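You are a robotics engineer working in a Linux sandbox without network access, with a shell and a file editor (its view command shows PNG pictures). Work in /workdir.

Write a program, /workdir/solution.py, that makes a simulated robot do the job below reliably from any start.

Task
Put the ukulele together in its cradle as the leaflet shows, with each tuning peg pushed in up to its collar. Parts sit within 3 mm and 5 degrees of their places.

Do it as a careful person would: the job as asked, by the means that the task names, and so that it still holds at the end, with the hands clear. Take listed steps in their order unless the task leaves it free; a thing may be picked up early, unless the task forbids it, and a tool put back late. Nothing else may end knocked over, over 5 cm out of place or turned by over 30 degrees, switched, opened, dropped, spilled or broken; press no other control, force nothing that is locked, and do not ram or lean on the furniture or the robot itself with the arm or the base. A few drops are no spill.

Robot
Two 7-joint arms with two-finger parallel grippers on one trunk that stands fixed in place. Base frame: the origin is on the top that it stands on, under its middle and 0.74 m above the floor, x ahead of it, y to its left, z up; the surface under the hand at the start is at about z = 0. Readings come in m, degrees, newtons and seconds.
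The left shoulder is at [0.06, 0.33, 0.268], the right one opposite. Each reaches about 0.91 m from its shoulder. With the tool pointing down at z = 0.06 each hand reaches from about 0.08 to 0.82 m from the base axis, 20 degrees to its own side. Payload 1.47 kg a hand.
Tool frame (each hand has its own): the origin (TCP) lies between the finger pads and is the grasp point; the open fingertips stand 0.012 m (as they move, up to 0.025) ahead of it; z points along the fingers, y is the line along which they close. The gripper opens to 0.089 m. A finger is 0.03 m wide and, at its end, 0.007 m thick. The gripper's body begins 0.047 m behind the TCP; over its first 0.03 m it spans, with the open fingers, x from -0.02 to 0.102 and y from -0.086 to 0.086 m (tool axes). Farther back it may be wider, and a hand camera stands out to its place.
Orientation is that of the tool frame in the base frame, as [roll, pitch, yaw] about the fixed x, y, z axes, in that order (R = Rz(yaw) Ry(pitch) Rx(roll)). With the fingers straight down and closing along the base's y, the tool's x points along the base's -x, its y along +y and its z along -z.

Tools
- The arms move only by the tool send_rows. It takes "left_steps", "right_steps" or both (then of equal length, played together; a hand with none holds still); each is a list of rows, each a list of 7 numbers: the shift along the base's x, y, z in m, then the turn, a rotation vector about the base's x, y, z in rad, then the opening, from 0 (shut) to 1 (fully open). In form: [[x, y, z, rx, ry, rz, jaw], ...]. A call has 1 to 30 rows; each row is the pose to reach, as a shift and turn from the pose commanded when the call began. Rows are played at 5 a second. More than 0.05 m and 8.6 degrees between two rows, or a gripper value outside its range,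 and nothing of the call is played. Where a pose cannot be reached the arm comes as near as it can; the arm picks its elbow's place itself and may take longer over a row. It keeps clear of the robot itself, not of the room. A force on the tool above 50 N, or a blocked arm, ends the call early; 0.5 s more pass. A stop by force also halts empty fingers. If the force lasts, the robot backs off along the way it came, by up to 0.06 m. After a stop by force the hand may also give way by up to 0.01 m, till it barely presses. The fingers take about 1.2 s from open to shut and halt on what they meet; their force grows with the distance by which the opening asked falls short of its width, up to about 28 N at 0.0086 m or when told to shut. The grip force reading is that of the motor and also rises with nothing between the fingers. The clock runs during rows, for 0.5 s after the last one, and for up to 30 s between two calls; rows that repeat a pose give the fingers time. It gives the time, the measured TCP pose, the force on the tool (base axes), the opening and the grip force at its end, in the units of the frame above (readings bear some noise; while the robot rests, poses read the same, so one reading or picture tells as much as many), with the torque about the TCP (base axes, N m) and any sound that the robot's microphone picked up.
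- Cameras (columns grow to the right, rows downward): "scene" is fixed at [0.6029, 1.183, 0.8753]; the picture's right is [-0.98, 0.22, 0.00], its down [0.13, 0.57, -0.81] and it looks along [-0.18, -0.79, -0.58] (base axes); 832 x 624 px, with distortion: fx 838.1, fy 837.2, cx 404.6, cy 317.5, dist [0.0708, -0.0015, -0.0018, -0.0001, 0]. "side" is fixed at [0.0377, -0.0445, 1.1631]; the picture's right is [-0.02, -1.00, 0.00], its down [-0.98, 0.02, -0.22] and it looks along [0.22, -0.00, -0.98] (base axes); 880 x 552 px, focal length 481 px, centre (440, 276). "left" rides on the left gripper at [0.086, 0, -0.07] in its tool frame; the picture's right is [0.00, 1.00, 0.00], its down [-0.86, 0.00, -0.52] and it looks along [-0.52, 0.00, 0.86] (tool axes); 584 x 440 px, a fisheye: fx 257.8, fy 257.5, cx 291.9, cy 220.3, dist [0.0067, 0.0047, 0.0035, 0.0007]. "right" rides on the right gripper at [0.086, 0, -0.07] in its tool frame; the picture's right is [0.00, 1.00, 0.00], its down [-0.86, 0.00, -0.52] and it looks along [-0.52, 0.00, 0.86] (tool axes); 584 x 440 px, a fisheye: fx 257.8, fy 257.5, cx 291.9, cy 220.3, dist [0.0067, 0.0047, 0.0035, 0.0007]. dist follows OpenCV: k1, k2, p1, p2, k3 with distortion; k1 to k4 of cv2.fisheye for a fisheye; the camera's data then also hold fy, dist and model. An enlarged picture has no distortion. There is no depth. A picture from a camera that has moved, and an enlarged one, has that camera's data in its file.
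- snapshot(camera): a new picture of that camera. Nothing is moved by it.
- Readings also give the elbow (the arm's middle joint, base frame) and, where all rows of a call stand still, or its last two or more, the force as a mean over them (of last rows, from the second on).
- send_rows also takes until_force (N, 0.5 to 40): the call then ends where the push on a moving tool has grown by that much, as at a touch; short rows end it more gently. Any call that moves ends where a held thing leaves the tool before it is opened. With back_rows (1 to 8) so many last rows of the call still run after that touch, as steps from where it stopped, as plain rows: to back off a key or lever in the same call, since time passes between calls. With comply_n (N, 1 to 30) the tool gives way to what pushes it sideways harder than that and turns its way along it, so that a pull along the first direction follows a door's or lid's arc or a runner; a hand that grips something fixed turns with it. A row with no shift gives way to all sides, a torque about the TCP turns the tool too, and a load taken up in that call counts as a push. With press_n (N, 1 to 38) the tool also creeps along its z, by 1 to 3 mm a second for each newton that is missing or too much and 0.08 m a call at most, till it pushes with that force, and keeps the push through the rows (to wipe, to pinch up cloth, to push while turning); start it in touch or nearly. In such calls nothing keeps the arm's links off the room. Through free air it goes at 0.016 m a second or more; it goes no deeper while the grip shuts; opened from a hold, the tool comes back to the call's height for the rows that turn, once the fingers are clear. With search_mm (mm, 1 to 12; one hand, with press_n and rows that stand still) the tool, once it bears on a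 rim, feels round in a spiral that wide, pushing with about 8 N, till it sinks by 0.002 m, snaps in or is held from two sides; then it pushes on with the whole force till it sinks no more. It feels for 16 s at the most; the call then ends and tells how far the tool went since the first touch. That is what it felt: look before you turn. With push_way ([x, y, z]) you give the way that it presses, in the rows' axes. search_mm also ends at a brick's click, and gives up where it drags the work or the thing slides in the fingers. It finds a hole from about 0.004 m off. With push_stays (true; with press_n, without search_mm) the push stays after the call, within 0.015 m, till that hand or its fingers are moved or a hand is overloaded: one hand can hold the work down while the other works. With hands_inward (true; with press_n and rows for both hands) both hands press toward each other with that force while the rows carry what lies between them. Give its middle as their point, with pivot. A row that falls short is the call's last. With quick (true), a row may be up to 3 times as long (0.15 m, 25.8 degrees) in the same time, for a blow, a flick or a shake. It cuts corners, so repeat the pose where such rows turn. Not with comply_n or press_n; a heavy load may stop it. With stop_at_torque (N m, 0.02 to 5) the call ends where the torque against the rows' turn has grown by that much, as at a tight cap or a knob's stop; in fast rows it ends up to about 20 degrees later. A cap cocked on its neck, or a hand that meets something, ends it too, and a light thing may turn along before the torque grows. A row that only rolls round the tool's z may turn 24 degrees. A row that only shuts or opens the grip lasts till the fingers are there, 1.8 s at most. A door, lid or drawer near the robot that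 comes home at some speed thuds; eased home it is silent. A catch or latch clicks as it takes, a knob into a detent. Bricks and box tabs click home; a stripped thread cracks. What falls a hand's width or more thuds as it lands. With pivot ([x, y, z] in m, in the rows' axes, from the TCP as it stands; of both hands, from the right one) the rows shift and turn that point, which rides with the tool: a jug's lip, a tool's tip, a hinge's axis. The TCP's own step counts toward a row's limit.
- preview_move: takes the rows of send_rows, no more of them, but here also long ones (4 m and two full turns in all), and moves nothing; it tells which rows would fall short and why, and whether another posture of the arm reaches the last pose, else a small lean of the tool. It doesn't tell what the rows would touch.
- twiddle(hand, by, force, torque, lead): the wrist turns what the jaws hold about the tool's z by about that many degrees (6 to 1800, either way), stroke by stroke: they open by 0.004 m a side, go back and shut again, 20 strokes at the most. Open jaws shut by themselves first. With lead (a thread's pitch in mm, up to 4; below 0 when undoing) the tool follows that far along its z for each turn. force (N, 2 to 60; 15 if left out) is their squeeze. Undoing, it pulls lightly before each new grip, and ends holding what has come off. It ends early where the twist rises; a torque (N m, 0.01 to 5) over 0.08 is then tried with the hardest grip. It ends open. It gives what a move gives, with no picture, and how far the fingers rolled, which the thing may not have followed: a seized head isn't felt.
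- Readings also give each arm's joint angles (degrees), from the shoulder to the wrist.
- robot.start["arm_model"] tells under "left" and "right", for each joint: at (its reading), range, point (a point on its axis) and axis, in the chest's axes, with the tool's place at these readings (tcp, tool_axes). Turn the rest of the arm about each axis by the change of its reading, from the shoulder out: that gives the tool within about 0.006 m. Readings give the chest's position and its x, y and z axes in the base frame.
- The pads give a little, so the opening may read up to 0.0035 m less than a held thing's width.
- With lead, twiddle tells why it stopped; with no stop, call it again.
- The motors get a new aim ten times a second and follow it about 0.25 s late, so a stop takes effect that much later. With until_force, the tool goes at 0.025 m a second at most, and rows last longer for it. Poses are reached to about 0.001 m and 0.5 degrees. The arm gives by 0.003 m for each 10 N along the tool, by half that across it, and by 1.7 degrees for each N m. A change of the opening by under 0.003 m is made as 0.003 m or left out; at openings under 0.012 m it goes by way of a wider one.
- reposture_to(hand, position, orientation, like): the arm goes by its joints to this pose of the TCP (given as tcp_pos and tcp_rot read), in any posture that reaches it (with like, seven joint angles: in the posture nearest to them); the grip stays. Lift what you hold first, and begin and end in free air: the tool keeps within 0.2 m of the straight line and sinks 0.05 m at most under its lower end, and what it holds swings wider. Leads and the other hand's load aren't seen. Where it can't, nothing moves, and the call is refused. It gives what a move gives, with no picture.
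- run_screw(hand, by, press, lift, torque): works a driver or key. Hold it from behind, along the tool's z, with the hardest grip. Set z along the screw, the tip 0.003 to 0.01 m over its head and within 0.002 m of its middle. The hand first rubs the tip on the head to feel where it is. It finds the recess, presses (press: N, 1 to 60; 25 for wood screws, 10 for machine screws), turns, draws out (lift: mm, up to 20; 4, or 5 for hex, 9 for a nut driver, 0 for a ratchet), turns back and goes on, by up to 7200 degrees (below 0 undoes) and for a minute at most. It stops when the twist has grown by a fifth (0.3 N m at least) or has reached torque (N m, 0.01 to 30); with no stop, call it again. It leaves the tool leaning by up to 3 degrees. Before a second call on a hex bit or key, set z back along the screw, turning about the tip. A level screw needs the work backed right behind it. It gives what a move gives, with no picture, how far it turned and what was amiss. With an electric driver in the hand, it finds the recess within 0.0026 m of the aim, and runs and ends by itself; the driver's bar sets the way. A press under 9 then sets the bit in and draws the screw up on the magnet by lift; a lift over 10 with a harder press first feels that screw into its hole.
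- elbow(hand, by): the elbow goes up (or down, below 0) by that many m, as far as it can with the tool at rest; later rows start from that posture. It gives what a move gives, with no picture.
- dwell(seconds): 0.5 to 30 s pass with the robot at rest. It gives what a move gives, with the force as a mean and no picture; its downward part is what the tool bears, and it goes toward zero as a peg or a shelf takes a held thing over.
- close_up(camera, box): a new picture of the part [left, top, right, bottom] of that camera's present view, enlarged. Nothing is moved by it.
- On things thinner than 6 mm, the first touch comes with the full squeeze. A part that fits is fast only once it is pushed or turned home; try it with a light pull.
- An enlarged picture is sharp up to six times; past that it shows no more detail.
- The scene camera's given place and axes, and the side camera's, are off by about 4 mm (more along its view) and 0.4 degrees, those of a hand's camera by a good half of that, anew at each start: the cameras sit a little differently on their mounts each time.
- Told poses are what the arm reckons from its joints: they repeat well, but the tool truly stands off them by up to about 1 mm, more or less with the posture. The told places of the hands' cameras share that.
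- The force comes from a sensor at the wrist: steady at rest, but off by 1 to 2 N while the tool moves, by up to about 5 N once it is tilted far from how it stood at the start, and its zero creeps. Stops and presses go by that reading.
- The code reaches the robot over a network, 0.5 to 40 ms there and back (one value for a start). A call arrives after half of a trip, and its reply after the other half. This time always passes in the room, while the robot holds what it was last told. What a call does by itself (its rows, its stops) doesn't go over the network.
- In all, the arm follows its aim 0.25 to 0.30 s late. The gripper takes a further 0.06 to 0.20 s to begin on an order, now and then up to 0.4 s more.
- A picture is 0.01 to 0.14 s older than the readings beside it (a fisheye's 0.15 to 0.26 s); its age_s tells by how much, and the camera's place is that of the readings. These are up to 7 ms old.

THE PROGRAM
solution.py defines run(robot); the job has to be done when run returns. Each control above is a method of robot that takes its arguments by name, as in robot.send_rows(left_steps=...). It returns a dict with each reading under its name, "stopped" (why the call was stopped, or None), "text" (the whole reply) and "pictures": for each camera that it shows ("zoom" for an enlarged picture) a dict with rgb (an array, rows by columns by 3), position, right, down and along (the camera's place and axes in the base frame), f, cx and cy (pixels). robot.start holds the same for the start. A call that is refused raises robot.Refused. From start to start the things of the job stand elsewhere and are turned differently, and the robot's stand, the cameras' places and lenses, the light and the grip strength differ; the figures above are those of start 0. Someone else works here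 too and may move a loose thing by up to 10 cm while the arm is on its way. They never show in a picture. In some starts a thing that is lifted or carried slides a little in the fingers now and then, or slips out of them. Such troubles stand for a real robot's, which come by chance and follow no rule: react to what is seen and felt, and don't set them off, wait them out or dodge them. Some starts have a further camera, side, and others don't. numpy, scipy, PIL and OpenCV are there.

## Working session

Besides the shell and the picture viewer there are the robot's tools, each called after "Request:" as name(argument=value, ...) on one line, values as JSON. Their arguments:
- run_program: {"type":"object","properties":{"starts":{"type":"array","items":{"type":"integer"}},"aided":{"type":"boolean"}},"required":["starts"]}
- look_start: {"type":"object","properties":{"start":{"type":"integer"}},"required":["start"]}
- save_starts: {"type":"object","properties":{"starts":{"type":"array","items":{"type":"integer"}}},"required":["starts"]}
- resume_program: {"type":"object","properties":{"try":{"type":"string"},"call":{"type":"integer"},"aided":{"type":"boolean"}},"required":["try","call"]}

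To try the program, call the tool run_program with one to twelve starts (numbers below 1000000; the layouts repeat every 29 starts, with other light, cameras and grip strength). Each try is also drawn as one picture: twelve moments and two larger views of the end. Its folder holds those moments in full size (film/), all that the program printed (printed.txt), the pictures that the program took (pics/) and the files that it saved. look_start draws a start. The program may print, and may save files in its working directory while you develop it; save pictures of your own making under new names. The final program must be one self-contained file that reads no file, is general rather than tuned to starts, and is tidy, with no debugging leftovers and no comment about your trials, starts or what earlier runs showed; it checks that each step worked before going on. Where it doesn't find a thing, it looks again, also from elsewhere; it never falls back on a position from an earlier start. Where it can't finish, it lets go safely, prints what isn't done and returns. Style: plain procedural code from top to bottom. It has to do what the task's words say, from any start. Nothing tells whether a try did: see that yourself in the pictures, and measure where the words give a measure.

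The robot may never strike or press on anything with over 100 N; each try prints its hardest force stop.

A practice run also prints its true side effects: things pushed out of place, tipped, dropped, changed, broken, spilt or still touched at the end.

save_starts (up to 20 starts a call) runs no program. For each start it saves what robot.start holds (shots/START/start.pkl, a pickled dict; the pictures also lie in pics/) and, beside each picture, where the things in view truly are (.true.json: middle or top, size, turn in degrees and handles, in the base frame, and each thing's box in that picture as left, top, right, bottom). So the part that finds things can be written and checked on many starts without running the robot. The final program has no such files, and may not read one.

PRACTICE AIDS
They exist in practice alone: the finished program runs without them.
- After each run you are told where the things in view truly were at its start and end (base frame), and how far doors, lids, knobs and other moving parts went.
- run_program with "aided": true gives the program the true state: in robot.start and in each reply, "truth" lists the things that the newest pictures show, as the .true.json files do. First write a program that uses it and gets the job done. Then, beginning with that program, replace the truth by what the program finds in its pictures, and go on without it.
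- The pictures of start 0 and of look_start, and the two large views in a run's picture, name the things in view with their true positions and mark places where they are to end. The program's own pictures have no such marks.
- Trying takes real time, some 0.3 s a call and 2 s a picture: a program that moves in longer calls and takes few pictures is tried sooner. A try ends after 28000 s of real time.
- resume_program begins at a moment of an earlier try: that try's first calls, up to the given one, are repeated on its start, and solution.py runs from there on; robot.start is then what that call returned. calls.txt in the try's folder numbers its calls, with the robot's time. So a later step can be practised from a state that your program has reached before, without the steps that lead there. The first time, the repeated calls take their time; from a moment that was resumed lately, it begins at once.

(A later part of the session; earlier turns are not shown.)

```bash
cd /workdir && cat src/e_arm.py src/f_room.py src/g_move.py
```

```text
# ---------------------------------------------------------------- the arms

UPPER_ARM = np.array([0.0525, 0.0, 0.293])
FOREARM = np.array([-0.0775, 0.0, 0.3425])
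WRIST_TO_TOOL = np.array([-0.076, 0.0, 0.247])
FULL_OPENING = 89.0
POINTING_DOWN = np.diag([-1.0, 1.0, -1.0, 1.0])


def spins(axis, angles):
    return Rotation.from_rotvec(np.outer(angles, np.eye(3)["xyz".index(axis)])).as_matrix()


def wrapped(angles):
    return (angles + np.pi) % (2 * np.pi) - np.pi


def link_frames(arm, joints):
    """Axes of shoulder, forearm, wrist and tool, and the places of elbow, wrist and tool."""
    q = (np.atleast_2d(joints) * arm.signs * DEG).T
    shoulder = spins("z", q[0]) @ spins("y", q[1])
    upper = shoulder @ spins("z", q[2])
    fore = upper @ spins("y", q[3])
    hand = fore @ spins("z", q[4]) @ spins("y", q[5])
    elbow = arm.shoulder + upper @ UPPER_ARM
    wrist = elbow + fore @ FOREARM
    return (shoulder, fore, hand, hand @ spins("z", q[6] + np.pi)), (elbow, wrist, wrist + hand @ WRIST_TO_TOOL)


def postures(arm, pose, margin=4.0, spacing=4.0):
    """Sets of joint angles, in degrees, that put the tool at the pose."""
    q7 = np.arange(-172, 173, spacing) * DEG
    hand = pose[:3, :3] @ spins("z", -q7 - np.pi)
    reach = (pose[:3, 3] - arm.shoulder) @ hand - WRIST_TO_TOOL
    cosine = (norm(reach) ** 2 - UPPER_ARM @ UPPER_ARM - FOREARM @ FOREARM) / (2 * norm(UPPER_ARM) * norm(FOREARM))
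    q4 = np.arccos(np.clip(cosine, -1, 1)) + np.arccos(unit(UPPER_ARM) @ unit(FOREARM))
    span = spins("y", -q4) @ UPPER_ARM + FOREARM
    sine = -reach[:, 1] / span[:, 0]
    keep = np.flatnonzero((np.abs(cosine) < 0.96) & (np.abs(sine) < 1))
    if not len(keep):
        return np.zeros((0, 7))
    q5 = np.concatenate([np.arcsin(sine[keep]), np.pi - np.arcsin(sine[keep])])
    q4, q7, hand, reach, span = (value[np.tile(keep, 2)] for value in (q4, q7, hand, reach, span))
    q6 = np.arctan2(span[:, 0] * np.cos(q5), span[:, 2]) - np.arctan2(reach[:, 0], reach[:, 2])
    upper = hand @ spins("y", -q6) @ spins("z", -q5) @ spins("y", -q4)
    q1 = np.arctan2(upper[:, 1, 2], upper[:, 0, 2])
    q2 = np.arccos(np.clip(upper[:, 2, 2], -1, 1))
    q3 = np.arctan2(upper[:, 2, 1], -upper[:, 2, 0])
    joints = np.vstack([np.c_[q1, q2, q3, q4, q5, q6, q7], np.c_[q1 + np.pi, -q2, q3 + np.pi, q4, q5, q6, q7]])
    joints = wrapped(joints * arm.signs) / DEG
    return joints[np.all((joints > arm.limits[:, 0] + margin) & (joints < arm.limits[:, 1] - margin), axis=1)]


# ---------------------------------------------------------------- keeping clear

SAFE_HEIGHT = 0.105
# Balls (x, y, z, radius) that cover the links from the shoulder, from the elbow and from the wrist on.
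LINK_BALLS = [np.array(balls) * MM for balls in (
    [(0, 0, 0, 60), (0, 80, 0, 62), (0, 65, 90, 58), (0, 0, 130, 55), (0, 0, 210, 60)],
    [(0, 0, 0, 62), (0, -50, 0, 52), (-78, -30, 60, 62), (-78, 0, 130, 50), (-78, 0, 200, 50), (-78, 20, 270, 55)],
    [(0, 0, 0, 52), (0, 40, 0, 45), (-76, 0, -23, 50), (-76, 0, 37, 48), (-76, 0, 87, 48), (-76, 0, 127, 50)])]


def fingertip(opening):
    """How far the fingertips stand ahead of the TCP, in mm; the fingers swing on links."""
    return np.sqrt(55 ** 2 - (opening / 2 - 9.035) ** 2) - 30.04


@functools.lru_cache(maxsize=None)
def gripper_model(width, spare=0.0, margin=0.0):
    """The gripper in its tool frame, with the room its fingers sweep as they open from width by spare mm a side."""
    tip = max(fingertip(width), fingertip(width + 2 * spare)) + margin
    root, inner, outer = fingertip(width + 2 * spare) - 38, width / 2 - margin, width / 2 + spare + margin
    pieces = [solid(corners(both(15 + margin), (side * inner, side * (outer + 7)), [tip])
                    + corners(both(15 + margin), (side * inner, side * (outer + 10)), [root]), False)
              for side in both(1)]
    pieces += [solid(corners(both(19), (side * inner, side * (outer + 17)), [root])
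                     + corners(both(19), [side * (outer + 42)], (root - 23, -77))
                     + corners(both(19), [0], (-62, -77)), False) for side in both(1)]
    pieces += [solid(corners(both(20), both(47), [-47]) + corners(both(38), both(50), (-110, -150)), False),
               block((0, 104), both(16), (-125, -53), False), block((-55, 0), both(16), (-110, -72), False)]
    return model_of(pieces)


def stand_model(arms):
    """What is fixed of the robot: the camera pole with its foot and clamp, and the pedestals of the arms."""
    pieces = [turned([(53, 0), (53, 45), (40, 85)], drawn=False), block((-80, 72), both(28), (85, 122), False),
              solid(circle(18, (0, 0, 120)) + circle(18, (-180, 0, 760)), False)]
    for arm, profile in itertools.product(arms, ([(64, 0), (64, 12)], [(50, 0), (50, 270)])):
        pieces.append(turned(profile, arm.shoulder * [1, 1, 0] / MM, sides=12, drawn=False))
    return model_of(pieces)


def distance_to(model, points):
    """How far points in a model's frame lie outside its solids (a little less than the true distance)."""
    listed = points.reshape(-1, 3).T
    distances = [(planes[:, :3] @ listed + planes[:, 3:]).max(axis=0) for planes in model.solids]
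    return np.min(distances, axis=0).reshape(points.shape[:-1])


def hand_balls(arm):
    """Balls (centre and radius, in the tool frame) that cover the gripper and its load."""
    half = arm.opening / 2
    balls = [(85, 0, -75, 25), (50, 0, -100, 25), (-35, 0, -90, 25), (0, 0, -75, 45)]
    balls += [ball for side in both(1) for ball in ((0, side * (half + 16), -52, 30), (0, side * (half + 4), 0, 22))]
    balls = np.array(balls) * MM
    if arm.load:
        points = apply(arm.hold, thinned(arm.load.kind.model.skin, 20 * MM))
        balls = np.vstack([balls, np.c_[points, np.full(len(points), 12 * MM)]])
    return balls


def all_balls(arm, joints, hand):
    """Centres, for each set of joints, and radii of the balls that cover the arm's links, then of the hand's."""
    axes, places = link_frames(arm, joints)
    groups = zip([*LINK_BALLS, hand], axes, [arm.shoulder[None], *places])
    centres = [balls[:, :3] @ turning.transpose(0, 2, 1) + place[:, None] for balls, turning, place in groups]
    return np.concatenate(centres, axis=1), np.vstack([*LINK_BALLS, hand])[:, 3]


def other_arm(cell, arm):
    return cell.arms[arm is cell.arms[0]]


def room(cell, arm, joints, travelling=False):
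    """The clearance of the arm for each set of joints.

    Plans count on the other arm being parked, and leave the fingers to a finer check.
    A travelling arm has to pass the other where it is, and keep its hand and load above the table's things.
    """
    other, links = other_arm(cell, arm), sum(map(len, LINK_BALLS))
    centres, radii = all_balls(arm, joints, hand_balls(arm)[:None if travelling else 4])
    theirs, their_radii = all_balls(other, other.joints if travelling else other.parked, hand_balls(other))
    apart = cdist(theirs[0], centres.reshape(-1, 3)) - their_radii[:, None]
    robot = np.minimum(apart.min(axis=0).reshape(len(centres), -1) - 0.02, distance_to(cell.stand, centres))
    robot[:, :5] = 1
    robot[:, 10:] = np.minimum(robot[:, 10:], (norm(centres[:, 10:, None] - centres[:, None, :5]) - radii[:5]).min(axis=2))
    gaps = [centres[..., 2] - 0.065, cell.far[0] - centres[..., 0], centres[..., 1] - cell.near[1]]
    gaps += [distance_to(thing.kind.model, apply(inv(thing.pose), centres)) for thing in named(cell, "leaflet")]
    things = (np.min(gaps, axis=0) - radii)[:, :None if travelling else links]
    return np.minimum((robot - radii).min(axis=1), things.min(axis=1))


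def bend_between(first, second):
    """How different two postures are, in degrees; near the upright, only the sum of joints 1 and 3 counts."""
    change = np.asarray(second) - first
    return norm(np.stack([change[..., 0] + change[..., 2], norm(change * [0.3, 1, 0.3, 1, 1, 1, 1])], axis=-1))


def best_posture(cell, arm, pose, like=None, spacing=4):
    """The joint angles that reach the pose most comfortably, as (cost, joints); the cost is infinite if none do."""
    joints = postures(arm, pose, spacing=spacing)
    if not len(joints):
        return np.inf, None
    clear = room(cell, arm, joints)
    slack = np.minimum(joints - arm.limits[:, 0], arm.limits[:, 1] - joints).min(axis=1)
    cost = np.abs(joints[:, [2, 4]]).sum(axis=1) / 120 + np.maximum(0, 1 - slack / 20) ** 2
    cost += np.maximum(0, joints[:, 3] - 125) / 25 + np.where(clear < 0.005, np.inf, np.maximum(0, 2 - clear / 0.025) ** 2)
    best = np.argmin(cost if like is None else cost + bend_between(like, joints) / 20)
    return cost[best], joints[best]


def way_cost(cell, arm, start, end):
    """What it costs to go straight from one set of joint angles to another; infinite if the way is not clear."""
    clear = room(cell, arm, np.linspace(start, end, 4 + int(np.abs(end - start).max() / 5)), True)
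    if clear.min() < min(0.015, clear[0] - 0.003, clear[-1] - 0.003):
        return np.inf
    return 1 + np.abs(end - start).max() / 180 + 60 * max(0, min(0.04, clear[0], clear[-1]) - clear.min())


# ---------------------------------------------------------------- moving and looking

CAMERA_AXES = np.array([[0, 1, 0], [-0.856, 0, -0.517], [-0.517, 0, 0.856]])
CAMERA_PLACE = np.array([0.086, 0.0, -0.07])
WIDE_BOX = [157, 0, 427, 270]
# How far off and how high above the work a watching hand may stand, and how far it then leans.
WATCH_POSTS = [(0.1, 0.08, 25), (0.14, 0.08, 35), (0.12, 0.13, 20), (0.18, 0.12, 35), (0.12, 0.22, 5), (0.2, 0.22, 20)]


def take_readings(cell, reply):
    for arm in cell.arms:
        arm.tool = shift(*reply[arm.name + "_tcp_pos"])
        arm.tool[:3, :3] = Rotation.from_euler("xyz", reply[arm.name + "_tcp_rot"], degrees=True).as_matrix()
        arm.joints = np.array(reply[arm.name + "_joint angles"], float)
        arm.force = np.array(reply[arm.name + "_wrist_force"], float)
        arm.opening = reply[arm.name + "_opening"] / MM
        # The joints move in small steps, so the readings scatter about the pose that was commanded.
        scatter = np.clip(0.75 * step_between(arm.tool, arm.aim), *both(spread(0.5, 0.15)))
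        arm.aim = nudged(arm.tool, scatter)
    for arm in cell.arms:
        if arm.load:
            arm.load.pose = arm.tool @ arm.hold
            if arm.opening < arm.least_opening:
                lost, arm.load = arm.load, None
                lost.strayed = True
                raise RuntimeError(f"the {lost.name} slipped out of the fingers")
    return reply.get("stopped")


def send(cell, arm, steps, **options):
    """Play steps, each a shift and turn from the commanded pose; tells why they were stopped, if they were."""
    rows = [[*map(float, step), float(arm.jaw / FULL_OPENING)] for step in steps]
    reply = cell.robot.send_rows(**{arm.name + "_steps": rows}, **options)
    arm.aim = nudged(arm.aim, steps[-1])
    return take_readings(cell, reply)


def glide(cell, arm, pose, pace=25.0, **options):
    """Move straight to a pose, by pace mm a row."""
    distance, angle = gap(arm.aim, pose)
    count = int(np.clip(np.ceil(max(distance / pace, angle / 6)), 1, 28))
    shares = np.minimum(np.arange(1, count + 3) / count, 1)
    return send(cell, arm, np.outer(shares, step_between(arm.aim, pose)), **options)


def move(cell, arm, pose, pace=25.0):
    stopped = glide(cell, arm, pose, pace)
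    if stopped or max(gap(arm.tool, pose)) > 4:
        raise RuntimeError(f"the {arm.name} arm did not arrive: {stopped}")


def set_jaw(cell, arm, opening):
    arm.jaw = min(opening, FULL_OPENING)
    send(cell, arm, np.zeros((3, 6)))


def raised(arm, pose):
    """The pose lifted until hand and load pass over all that lies on the table."""
    balls = hand_balls(arm)
    return shift(z=max(0, SAFE_HEIGHT - np.min(apply(pose, balls[:, :3])[:, 2] - balls[:, 3]))) @ pose


def looking(x, y, z, heading, lean=0):
    """The tool pointing down at a place, with its camera looking toward the heading."""
    return shift(x, y, z) @ turn("z", heading) @ turn("y", -lean) @ POINTING_DOWN


def route(cell, arm, goal):
    """The sets of joint angles by way of which the arm reaches the goal in the clear."""
    if way_cost(cell, arm, arm.joints, goal) < 3:
        return [goal]
    chance = np.random.default_rng(0)
    for count in (12, 50):
        ends = np.where(chance.random((4 * count, 7)) < chance.random((4 * count, 1)), arm.joints, goal)
        stops = ends + (arm.parked - ends) * np.clip(chance.uniform(-0.5, 1.3, ends.shape), 0, 1)
        stops = [arm.joints, goal, *stops[room(cell, arm, stops, True) > 0.035][:count]]
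        costs = np.zeros((len(stops), len(stops)))
        for i, j in itertools.combinations(range(len(stops)), 2):
            costs[i, j] = way_cost(cell, arm, stops[i], stops[j])
        following = shortest_path(costs, directed=False, indices=1, return_predecessors=True)[1]
        way = [following[0]]
        while way[-1] > 1:
            way.append(following[way[-1]])
        if way[-1] == 1:
            return [stops[i] for i in way]
    raise RuntimeError(f"the {arm.name} arm has no clear way")


def swing(cell, arm, goal, halvings=3):
    """Go straight to a set of joint angles, in legs that are short enough for reposture_to."""
    (_, _, _, axes), (_, _, places) = link_frames(arm, np.linspace(arm.joints, goal, 20))
    pose = np.r_[np.c_[axes[-1], places[-1]], [[0, 0, 0, 1]]]
    strays = norm(places - np.linspace(places[0], places[-1], 20)).max()
    if strays < 0.15 and places[[0, -1], 2].min() - places[:, 2].min() < 0.035:
        angles = Rotation.from_matrix(axes[-1]).as_euler("xyz", degrees=True)
        with contextlib.suppress(cell.robot.Refused):
            reply = cell.robot.reposture_to(hand=arm.name, position=places[-1].tolist(),
                                            orientation=angles.tolist(), like=goal.tolist())
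            arm.aim = pose
            if take_readings(cell, reply):
                raise RuntimeError(f"the {arm.name} arm was stopped on its way")
            return
    if not halvings:
        return move(cell, arm, pose)
    swing(cell, arm, (arm.joints + goal) / 2, halvings - 1)
    swing(cell, arm, goal, halvings - 1)


def fly(cell, arm, goal):
    """Go to a set of joint angles, over the top of everything on the table."""
    if gap(arm.tool, raised(arm, arm.tool))[0] > 3:
        move(cell, arm, raised(arm, arm.tool))
    for stop in route(cell, arm, goal):
        swing(cell, arm, stop)
    take_readings(cell, cell.robot.dwell(seconds=0.5))


def travel(cell, arm, pose, like=None):
    """Take the tool to a pose, coming from above."""
    comfort, joints = best_posture(cell, arm, raised(arm, pose), like, 0.5)
    if comfort == np.inf:
        raise RuntimeError(f"the {arm.name} arm cannot reach")
    if np.abs(joints - arm.joints).max() > 35 or norm((pose - arm.tool)[:2, 3]) > 0.04:
        fly(cell, arm, joints)
    move(cell, arm, pose)


def park(cell, arm):
    """Raise an arm out of the other's way."""
    if np.abs(arm.joints - arm.parked).max() > 5:
        fly(cell, arm, arm.parked)
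    if arm.jaw < FULL_OPENING and not arm.load:
        set_jaw(cell, arm, FULL_OPENING)


def watch(cell, arm, points):
    """Put a free hand where its camera sees the points across the other hand's line of sight; tells if it could."""
    worker, middle, options = other_arm(cell, arm), points.mean(axis=0), []
    screens = [(gripper_model(round(worker.opening), 0, 2), worker.tool), *screens_for(cell, worker.load)]
    for heading, (distance, height, lean) in itertools.product(range(0, 360, 20), WATCH_POSTS):
        pose = shift(*middle) @ turn("z", heading) @ looking(-distance, 0, height, 0, lean)
        cost, joints = best_posture(cell, arm, pose)
        if cost < 4 and room(cell, arm, joints, True)[0] > 0.025:
            hidden = hidden_by(screens, apply(pose, CAMERA_PLACE), points).mean()
            aslant = abs(unit(pose[:2, 0]) @ worker.tool[:2, 0] + 0.3)
            options.append((cost / 3 + 5 * (hidden + distance + height) + aslant, joints))
    if options:
        fly(cell, arm, min(options, key=lambda option: option[0])[1])
    return bool(options)


def picture(cell, arm, points=None):
    """An undistorted view from a hand's camera: a wide one, or one enlarged to hold the points."""
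    box = WIDE_BOX
    if points is not None:
        rays = unit((apply(inv(arm.tool), points) - CAMERA_PLACE) @ CAMERA_AXES.T)
        spots = [292, 220] + 258 * np.arccos(rays[:, 2:]) * unit(rays[:, :2])
        low, high = np.clip([spots.min(axis=0), spots.max(axis=0)], [110, 0], [474, 370])
        half = np.clip(np.max(high - low) / 2 + 14, 45, 165)
        middle = np.clip((low + high) / 2, half, np.subtract([584, 440], half + 0.01))
        box = [*map(float, middle - half), *map(float, middle + half)]
    shot = cell.robot.close_up(camera=arm.name, box=box)["pictures"]["zoom"]
    told = shift(*shot["position"])
    told[:3, :3] = Rotation.from_matrix(np.c_[shot["right"], shot["down"], shot["along"]]).as_matrix()
    image = cv2.GaussianBlur(np.asarray(shot["rgb"], np.float32), (0, 0), 0.7)
    if points is None:
        arm.table = table_tint(image)
    return Record(arm=arm, told=told, pose=told @ arm.mount, f=shot["f"], centre=np.array([shot["cx"], shot["cy"]]) - 0.5,
                  image=image, table=arm.table, grain=4.0, open=np.ones(image.shape[:2], np.float32), fields={},
                  screens=[(gripper_model(round(each.opening), 0, 2), each.tool) for each in cell.arms])
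```

```bash
cd /workdir && cat src/h_survey.py src/i_plan.py src/j_pick.py
```

```text
# ---------------------------------------------------------------- the survey

LOOKOUTS = {"left": [(0.42, 0.1, 180), (0.24, 0.08, 150), (0.3, 0.14, 60), (0.42, 0.42, 180)],
            "right": [(0.45, -0.12, 180), (0.24, -0.1, 210), (0.17, -0.06, 100), (0.52, -0.34, 180), (0.3, -0.42, 160)]}


def named(cell, name):
    return [thing for thing in cell.things if thing.name == name and thing.pose is not None]


def screens_for(cell, *subjects):
    """The models and poses of all known things but the subjects."""
    known = [thing for thing in cell.things if thing.pose is not None and not thing.strayed]
    screens = [(thing.kind.model, thing.pose) for thing in known if all(thing is not each for each in subjects)]
    return screens + [(CRADLE, body.pose @ shift_mm(z=-1.5)) for body in named(cell, "body")]


def centre_of(thing):
    return apply(thing.pose, thing.kind.middle)


def levelled(pose, height):
    return shift(*pose[:2, 3], height) @ turn("z", np.arctan2(pose[1, 0], pose[0, 0]) / DEG)


def table_shows(views, points):
    """For each view and point, how much the picture looks like bare table there; not a number if it is out of view."""
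    shares = []
    for view in views:
        spots = pixels(view, points)
        alike = likeness(view, colours_at(view.image, spots[None])[0], TABLE)
        shares.append(np.where(in_picture(view, spots) & (spots[:, 1] < 0.93 * len(view.image)), alike, np.nan))
    return np.array(shares)


def measure_table(cell):
    """Note the bare parts of the table and its extent; walls stand along its far and right edges."""
    grid = np.array(corners(np.arange(-0.2, 1.0, 0.01), np.arange(-0.9, 0.9, 0.01), [0]))
    shares = table_shows(cell.views, grid)
    bare = np.nansum(shares, axis=0) > 0.3 * np.isfinite(shares).sum(axis=0)
    bare = cv2.morphologyEx(bare.reshape(120, 180).astype(np.uint8), cv2.MORPH_OPEN, np.ones((5, 5))).ravel() > 0
    cell.near, cell.far = np.percentile(grid[bare, :2], [0.3, 99.7], axis=0)
    cell.bare = grid[np.all(np.isnan(shares), axis=0) < (np.nan_to_num(shares).max(axis=0) > 0.5) & bare]


def calibrate_cameras(cell, body):
    for arm, headings in zip(cell.arms, ((0, 120, 240), (90, 190, 290))):
        park(cell, other_arm(cell, arm))
        views = []
        for heading in headings:
            above = body.pose[:2, 3] + 0.1 * (arm.shoulder[:2] - body.pose[:2, 3])
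            travel(cell, arm, looking(*above, 0.26, heading))
            views.append(picture(cell, arm, apply(body.pose, body.kind.hull)))
        arm.mount, seen = calibrate(BODY_ON_PLATE, body.pose, views)
        body.pose = levelled(seen, body.pose[2, 3])
        cell.views += views
        for view in cell.views:
            view.pose = view.told @ view.arm.mount
        score = edge_score(BODY_ON_PLATE, seen, views)
        dbg("calibrated", arm.name, score, pstr(arm.mount), pstr(seen))
        if score < 0.6:
            raise RuntimeError("the body is not where it seemed to be")


def survey(cell):
    """Look over the whole table, calibrate the hand cameras on the body, and note where everything lies."""
    for arm in cell.arms:
        for x, y, heading in LOOKOUTS[arm.name]:
            travel(cell, arm, looking(x, y, 0.42, heading))
            cell.views.append(picture(cell, arm))
    measure_table(cell)
    dbg("table", cell.near, cell.far)
    for name, kind in KINDS.items():
        found = search(kind, cell.views, screens_for(cell), tries=12 if kind.size > 0.13 else 60)
        dbg("found", name, [(round(float(score), 2), (apply(pose, kind.middle) / MM).round().tolist()) for score, pose in found[:5 if name == "peg" else 2]])
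        for thing, (score, pose) in zip([thing for thing in cell.things if thing.name == name], found):
            thing.pose = pose
        if name == "body":
            body = named(cell, "body")[0]
            body.pose = levelled(body.pose, 60 * MM)
            calibrate_cameras(cell, body)


# ---------------------------------------------------------------- choosing a grip

# Where each part may be pinched: (middle of the pinch, turn of the closing line from the part's y,
# width, half length and half height of the faces pinched, handicap), all in mm and degrees.
PINCHES = {
    "brace": [((x, 0, -8), 0, 10, 16, 8, abs(x) / 20) for x in (0, 25, -25, 46, -46)],
    "neck": [((x, 0, -5), 0, 44.3 - 0.046 * x, 16, 5, abs(x - 130) / 8) for x in (130, 105, 155)],
    "soundboard": [((-51.65, 0, 3.2), 0, 62.2, 2, 3.2, 0)],
    "rosette": [((0, 0, -2), 0, 57.8, 3, 2, 0)],
    "bridge": [((0, 0, -4.5), 0, 24, 16, 4.5, 0), ((0, 0, -4.5), 90, 72, 12, 4.5, 1.5),
               ((20, 0, -4.5), 0, 24, 16, 4.5, 1.5), ((-20, 0, -4.5), 0, 24, 16, 4.5, 1.5)],
    "saddle": [((0, 0, -8), 0, 4, 19, 8, 0), ((0, 0, -8), 90, 39, 2, 8, 1.5)],
    "string guide": [((0, 0, -8), 0, 6, 18, 8, 0), ((0, 0, -8), 90, 36, 3, 8, 1.5)],
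    "fretboard": [((x, 0, -2.7), 0, 40.7 - 0.048 * x, 16, 2.7, abs(x) / 25) for x in (0, 30, -30, 60, -60)],
    "peg": [((-19.5, 0, 0), 0, 21, 6, 4, 0), ((-0.8, 0, 0), 90, 54.5, 3, 3, 1.5)],
}


@functools.lru_cache(maxsize=None)
def grips_for(name):
    """All ways to hold a part: the pose of the tool in the part's frame, the width, and how poor the hold is."""
    grips = []
    for middle, closing, width, length, height, handicap in PINCHES[name]:
        face = np.array(corners(np.linspace(-length, length, 13), [0], np.linspace(-height, height, 17))) * MM
        leans = range(0, 360, 15) if closing else [*range(-45, 46, 15), 180]
        for side, lean, aside in itertools.product((0, 180), leans, (0, 5, -5, 10, -10, 15, -15)):
            axes = turn("z", side) @ turn("y", lean) @ POINTING_DOWN
            across, _, along = apply(inv(axes), face).T / MM
            for depth in np.linspace(along.min(), along.max(), 9)[2:] + 0.01:
                covered = (np.abs(across - aside) < 15) & (along < depth)
                if covered.mean() > 0.15:
                    pinch = shift_mm(*middle) @ turn("z", closing) @ axes
                    cost = handicap + 3 * (1 - covered.mean()) + 0.006 * aside ** 2 + 0.02 * abs(aside)
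                    grips.append(Record(tool=pinch @ shift_mm(aside, 0, depth - fingertip(width)), width=width, cost=cost))
    return grips


def obstacles_near(cell, thing, pose):
    """Points on everything that the gripper could meet when it holds the thing at the pose."""
    points = np.vstack([cell.stand.skin] + [apply(place, model.skin) for model, place in screens_for(cell, thing)])
    box = thing.kind.model.box
    away = (apply(inv(pose), points) @ box[:, :3].T + box[:, 3]).max(axis=1)
    tall = points[:, 2] > apply(pose, thing.kind.hull)[:, 2].min() + np.where(away < 0.03, -0.012, 0)
    return np.vstack([points[tall & (away < 0.03)], thinned(points[tall & (away < 0.2)], 9 * MM)])


def crowding(cell, obstacles, tool, width, spare):
    """What it costs that things are near the gripper at this pose; infinite if it would touch one."""
    gripper = gripper_model(width, spare)
    hull = apply(tool, gripper.hull)
    floor = hull[:, 2].min() / MM
    if floor < 0.6 or hull[:, 0].max() > cell.far[0] - 0.01 or hull[:, 1].min() < cell.near[1] + 0.01:
        return np.inf
    clear = distance_to(gripper, apply(inv(tool), obstacles)).min(initial=1) / MM
    return np.inf if clear < 0.6 else 0.25 * max(0, 3 - min(clear, floor)) ** 2 + 0.03 * max(0, 10 - clear)


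def clutter(cell, tool, width, spare):
    """The share of the fingers' room that no picture shows to be empty."""
    spots = corners(np.linspace(-16, 16, 7), [side * (width / 2 + spare + out) for side in both(1) for out in (2, 8)],
                    [fingertip(width) - 2])
    return np.mean(np.nan_to_num(table_shows(cell.views, apply(tool, np.array(spots) * MM))).max(axis=0) < 0.4)


def tilt_of(tool):
    return np.arccos(np.clip(-tool[2, 2], -1, 1)) / DEG


def comfort(cell, arm, tool, known):
    """The best posture for a tool pose, remembered in known for all poses that are much the same."""
    if any(hand is arm and max(np.divide(gap(tool, pose), (30, 10))) < 1 for hand, pose in cell.balked):
        return np.inf, None
    key = arm.name, *np.round(tool[:3] * [8, 8, 8, 40]).ravel()
    if key not in known:
        cost, joints = best_posture(cell, arm, tool)
        if cost < np.inf:
            above, lifted = best_posture(cell, arm, shift(z=0.1) @ tool, joints)
            cost = max(cost, above) if above < np.inf and bend_between(joints, lifted) < 60 else np.inf
        known[key] = cost + 0.4 * (gap(arm.tool, tool)[1] > 20 or gap(arm.tool, tool)[0] > 120), joints
    return known[key]


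def plan_grip(cell, thing, onward, arms):
    """The cheapest way to pick the thing up, or None.

    onward(arm, grip, limit) gives the cost and the particulars of what follows, if that costs less than limit.
    """
    obstacles, known, options = obstacles_near(cell, thing, thing.pose), {}, []
    for twin, grip in itertools.product(thing.kind.twins, grips_for(thing.name)):
        tool = thing.pose @ twin @ grip.tool
        if tilt_of(tool) < 50:
            options.append((grip.cost + (tilt_of(tool) / 25) ** 2, grip, twin, tool))
    best = Record(cost=14, arm=None)
    for cost, grip, twin, tool in sorted(options, key=lambda option: option[0]):
        near = None
        for arm in arms if cost < best.cost else ():
            strain, joints = comfort(cell, arm, tool, known)
            if cost + strain < best.cost:
                near = near or min((crowding(cell, obstacles, tool, grip.width, spare) + handicap, spare)
                                   for spare, handicap in ((4.5, 0), (2, 1)))
            if near and cost + strain + near[0] < best.cost:
                rest, goal = onward(arm, grip, best.cost - cost - strain - near[0])
                if goal and cost + strain + near[0] + rest < best.cost:
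                    total = cost + strain + near[0] + rest + 2 * clutter(cell, tool, grip.width, near[1]) ** 0.5
                    if total < best.cost:
                        best = Record(cost=total, arm=arm, grip=grip, twin=twin, tool=tool, joints=joints,
                                      spare=near[1], goal=goal)
    return best if best.arm else None


def to_places(cell, thing, places):
    """An onward step for plan_grip: to set the thing at one of the places, each (handicap, pose)."""
    known, crowds, nearby = {}, {}, {}

    def onward(arm, grip, limit):
        goal = None
        for number, (handicap, pose) in enumerate(places):
            tool = pose @ grip.tool
            cost = handicap + (tilt_of(tool) / 15) ** 2
            if cost < limit:
                strain, joints = comfort(cell, arm, tool, known)
                spot, key = tuple(np.round(apply(pose, thing.kind.middle), 2)), (number, id(grip))
                if cost + strain < limit and key not in crowds:
                    if spot not in nearby:
                        nearby[spot] = obstacles_near(cell, thing, pose)
                    crowds[key] = crowding(cell, nearby[spot], tool, grip.width, 3)
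                if cost + strain < limit and cost + strain + crowds[key] < limit:
                    limit, goal = cost + strain + crowds[key], Record(pose=pose, joints=joints)
        return limit, goal

    return onward


def seats_of(thing):
    return [(0, thing.host.pose @ thing.seat @ twin) for twin in thing.kind.twins]


def free_places(cell, thing):
    """Poses in which the thing would stand upright on bare table, away from all else and easy to reach."""
    taken = [apply(pose, thinned(model.skin, 0.01)) for model, pose in screens_for(cell, thing)]
    taken += [apply(final_pose(part), thinned(part.kind.model.skin, 0.01)) for part in cell.things if part.host]
    spots = cell.bare[np.all(np.round(cell.bare[:, :2] * 100) % 2 == 0, axis=1)]
    radius = thing.kind.size / 2 + 0.02
    bareness = np.sum(cdist(spots, cell.bare) < radius, axis=1) / (np.pi * (radius * 100) ** 2)
    clear = cdist(spots[:, :2], np.vstack(taken)[:, :2]).min(axis=1) - thing.kind.size / 2
    reach = cdist(spots[:, :2], [arm.shoulder[:2] for arm in cell.arms]).min(axis=1)
    cost = 30 * np.maximum(0, 0.95 - bareness) + 100 * np.maximum(0, 0.05 - clear) + ((reach - 0.38) / 0.15) ** 2
    cost += norm(spots - centre_of(thing)) + 30 * np.maximum(0, 0.18 - spots[:, 0])
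    places = []
    for _ in range(3):
        spot = spots[np.argmin(cost)]
        for heading, twin in itertools.product(range(0, 360, 30), thing.kind.twins[:4]):
            stand = shift(*-thing.kind.middle[:2], -thing.kind.hull[:, 2].min())
            places.append((cost.min(), shift(*spot) @ turn("z", heading) @ stand @ twin))
        cost[norm(spots - spot) < 0.12] = np.inf
    return places


def final_pose(thing):
    return final_pose(thing.host) @ thing.seat if thing.host else thing.pose


# ---------------------------------------------------------------- picking up

SURE = 0.42


def refit(cell, thing, views, doubt, frame=None, host=None):
    """The thing as the views show it near where it was thought to be; with a host, both are fitted together."""
    screens = screens_for(cell, thing, host)
    guess = guess_of(thing.kind.model, thing.pose, doubt, frame)
    hosts = [guess_of(host.kind.model, host.pose, spread((1.5, 1.5, 0.5), (0.2, 0.2, 0.5)), guess.frame)] if host else []
    fits = [fit(hosts + [start], views, screens, 2.5) for start in (guess, rough_fit(guess, views, screens, 20))]
    return max(fits, key=lambda guesses: sum(each.score for each in guesses))


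def lying_flat(kind, pose):
    """The nearest pose in which a thing lies flat on the table."""
    upmost = pose[:3, np.argmax(np.abs(pose[2, :3]))]
    level = nudged(pose, np.r_[0, 0, 0, np.cross(upmost * np.sign(upmost[2]), UP)])
    return shift(z=-apply(level, kind.hull)[:, 2].min()) @ level


def locate(cell, thing, views):
    best, = refit(cell, thing, views, spread(3, (8, 8, 5) if thing.kind.size < 0.1 else 3))
    flat = lying_flat(thing.kind, best.pose)
    if gap(best.pose, flat)[0] < 4 and gap(best.pose, flat)[1] < 12 and thing.name != "peg":
        flat, = fit([guess_of(best.model, flat, spread((3, 3, 0.3), (0.05, 0.05, 5)))], views, screens_for(cell, thing), 2)
        best = flat if flat.score > best.score - 0.1 else best
    dbg("locate", thing.name, best.score, pstr(best.pose), "moved", gap(thing.pose, best.pose))
    dbg_show("locate", views, thing.kind.model, best.pose, screens_for(cell, thing))
    if best.score < SURE:
        thing.strayed = True
        raise RuntimeError(f"the {thing.name} is not where it was seen")
    thing.pose = best.pose


def hover_over(tool):
    return shift(z=0.025) @ tool @ shift(z=-0.03)


def inspect(cell, thing, plan):
    """Measure a lying thing from two places on the way to its grip."""
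    arm, near = plan.arm, hover_over(plan.tool)
    park(cell, other_arm(cell, arm))
    set_jaw(cell, arm, FULL_OPENING)
    asides = [raised(arm, near @ shift(x, y, -0.03)) for x, y in ((0, 0.07), (0, -0.07), (-0.07, 0), (0.05, 0), (0, 0))]
    roomy = []
    for pose in asides:
        cost, joints = best_posture(cell, arm, pose, plan.joints)
        roomy.append(min(room(cell, arm, joints, True)[0], 0.02) if cost < np.inf else -1)
    travel(cell, arm, asides[np.argmax(roomy)], plan.joints)
    views = [picture(cell, arm, apply(thing.pose, thing.kind.hull))]
    move(cell, arm, raised(arm, near))
    move(cell, arm, near)
    locate(cell, thing, views + [picture(cell, arm, apply(thing.pose, thing.kind.hull))])


def vantage(cell, point, heading=None):
    """A comfortable way to point a tool down at a place, its camera looking as nearly as may be toward the heading."""
    best = Record(cost=np.inf)
    for arm, turning, lean in itertools.product(cell.arms, range(0, 360, 30), (0, 20, -20)):
        tool = looking(*point, turning, lean)
        cost, joints = best_posture(cell, arm, raised(arm, hover_over(tool)))
        cost += abs(lean) / 20 + (0 if heading is None else 2 * abs(wrapped((turning - heading) * DEG)))
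        if cost < best.cost and room(cell, arm, joints, True)[0] > 0.015:
            best = Record(cost=cost, arm=arm, joints=joints, tool=shift(z=-0.025) @ raised(arm, hover_over(tool)) @ shift(z=0.03))
    if best.cost == np.inf:
        raise RuntimeError("no arm can look there")
    return best


def grasp(cell, thing, plan):
    arm, width = plan.arm, plan.grip.width
    closing = plan.tool[:3, 1]
    above = shift(*0.022 * unit(UP - closing * closing[2])) @ plan.tool
    set_jaw(cell, arm, width + 2 * plan.spare)
    move(cell, arm, above)
    glide(cell, arm, plan.tool, 2.5, until_force=6)
    if gap(arm.tool, plan.tool)[0] > 2:
        cell.balked.append((arm, plan.tool))
        glide(cell, arm, above)
        raise RuntimeError(f"the fingers met something beside the {thing.name}")
    set_jaw(cell, arm, 0)
    send(cell, arm, np.zeros((3, 6)))
    dbg("grasped", arm.opening, width, arm.force)
    if not width - 4.5 < arm.opening < width + 2 or arm.opening < 1:
        set_jaw(cell, arm, width + 2 * plan.spare)
        move(cell, arm, above)
        raise RuntimeError(f"the fingers missed the {thing.name}")
    thing.pose = thing.pose @ plan.twin
    slide = step_between(inv(plan.grip.tool), inv(arm.tool) @ thing.pose)
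    arm.load, arm.hold = thing, shift(slide[0], 0, slide[2]) @ inv(plan.grip.tool)
    arm.least_opening = max(arm.opening - 6, arm.opening / 2)
    move(cell, arm, shift(z=0.03) @ arm.tool, 6)


def release(cell, arm):
    """Open the fingers a little and draw them up."""
    arm.load = None
    set_jaw(cell, arm, max(arm.opening + 7, 13))
    move(cell, arm, shift(z=0.02) @ arm.tool @ shift(z=-0.02), 8)


def set_down(cell, arm, pose, joints):
    """Stand the load on the table at the pose, and let go."""
    tool = pose @ inv(arm.hold)
    travel(cell, arm, shift(z=0.02) @ tool, joints)
    glide(cell, arm, shift(z=-0.003) @ tool, 1, until_force=3)
    release(cell, arm)


def choose_grip(cell, thing, aside):
    """A grip that takes the thing to its seat, or failing that (or if it is to go aside) to a free place."""
    plan = None if aside else plan_grip(cell, thing, to_places(cell, thing, seats_of(thing)), cell.arms)
    if plan:
        plan.direct = True
    if not plan or plan.cost > 8:
        detour = plan_grip(cell, thing, to_places(cell, thing, free_places(cell, thing)), cell.arms)
        if detour and (not plan or detour.cost + 2.5 < plan.cost):
            plan, detour.direct = detour, False
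    dbg("plan", thing.name, *([plan.arm.name, plan.direct, plan.cost, plan.grip.cost, plan.grip.width, plan.spare, pstr(plan.grip.tool), plan.joints.round()] if plan else []))
    return plan


def pick_up(cell, thing, aside=False):
    """Look closely at the thing, and take it as soon as the best grip is the one that the hand hovers over."""
    looked = None
    for _ in range(4):
        plan = choose_grip(cell, thing, aside)
        if looked and not plan:
            break
        if looked and plan.arm is looked.arm and max(np.divide(gap(plan.tool, looked.tool), (40, 20))) < 1:
            grasp(cell, thing, plan)
            return plan
        looked = plan or vantage(cell, centre_of(thing))
        inspect(cell, thing, looked)
    raise RuntimeError(f"there is no grip on the {thing.name}")
```

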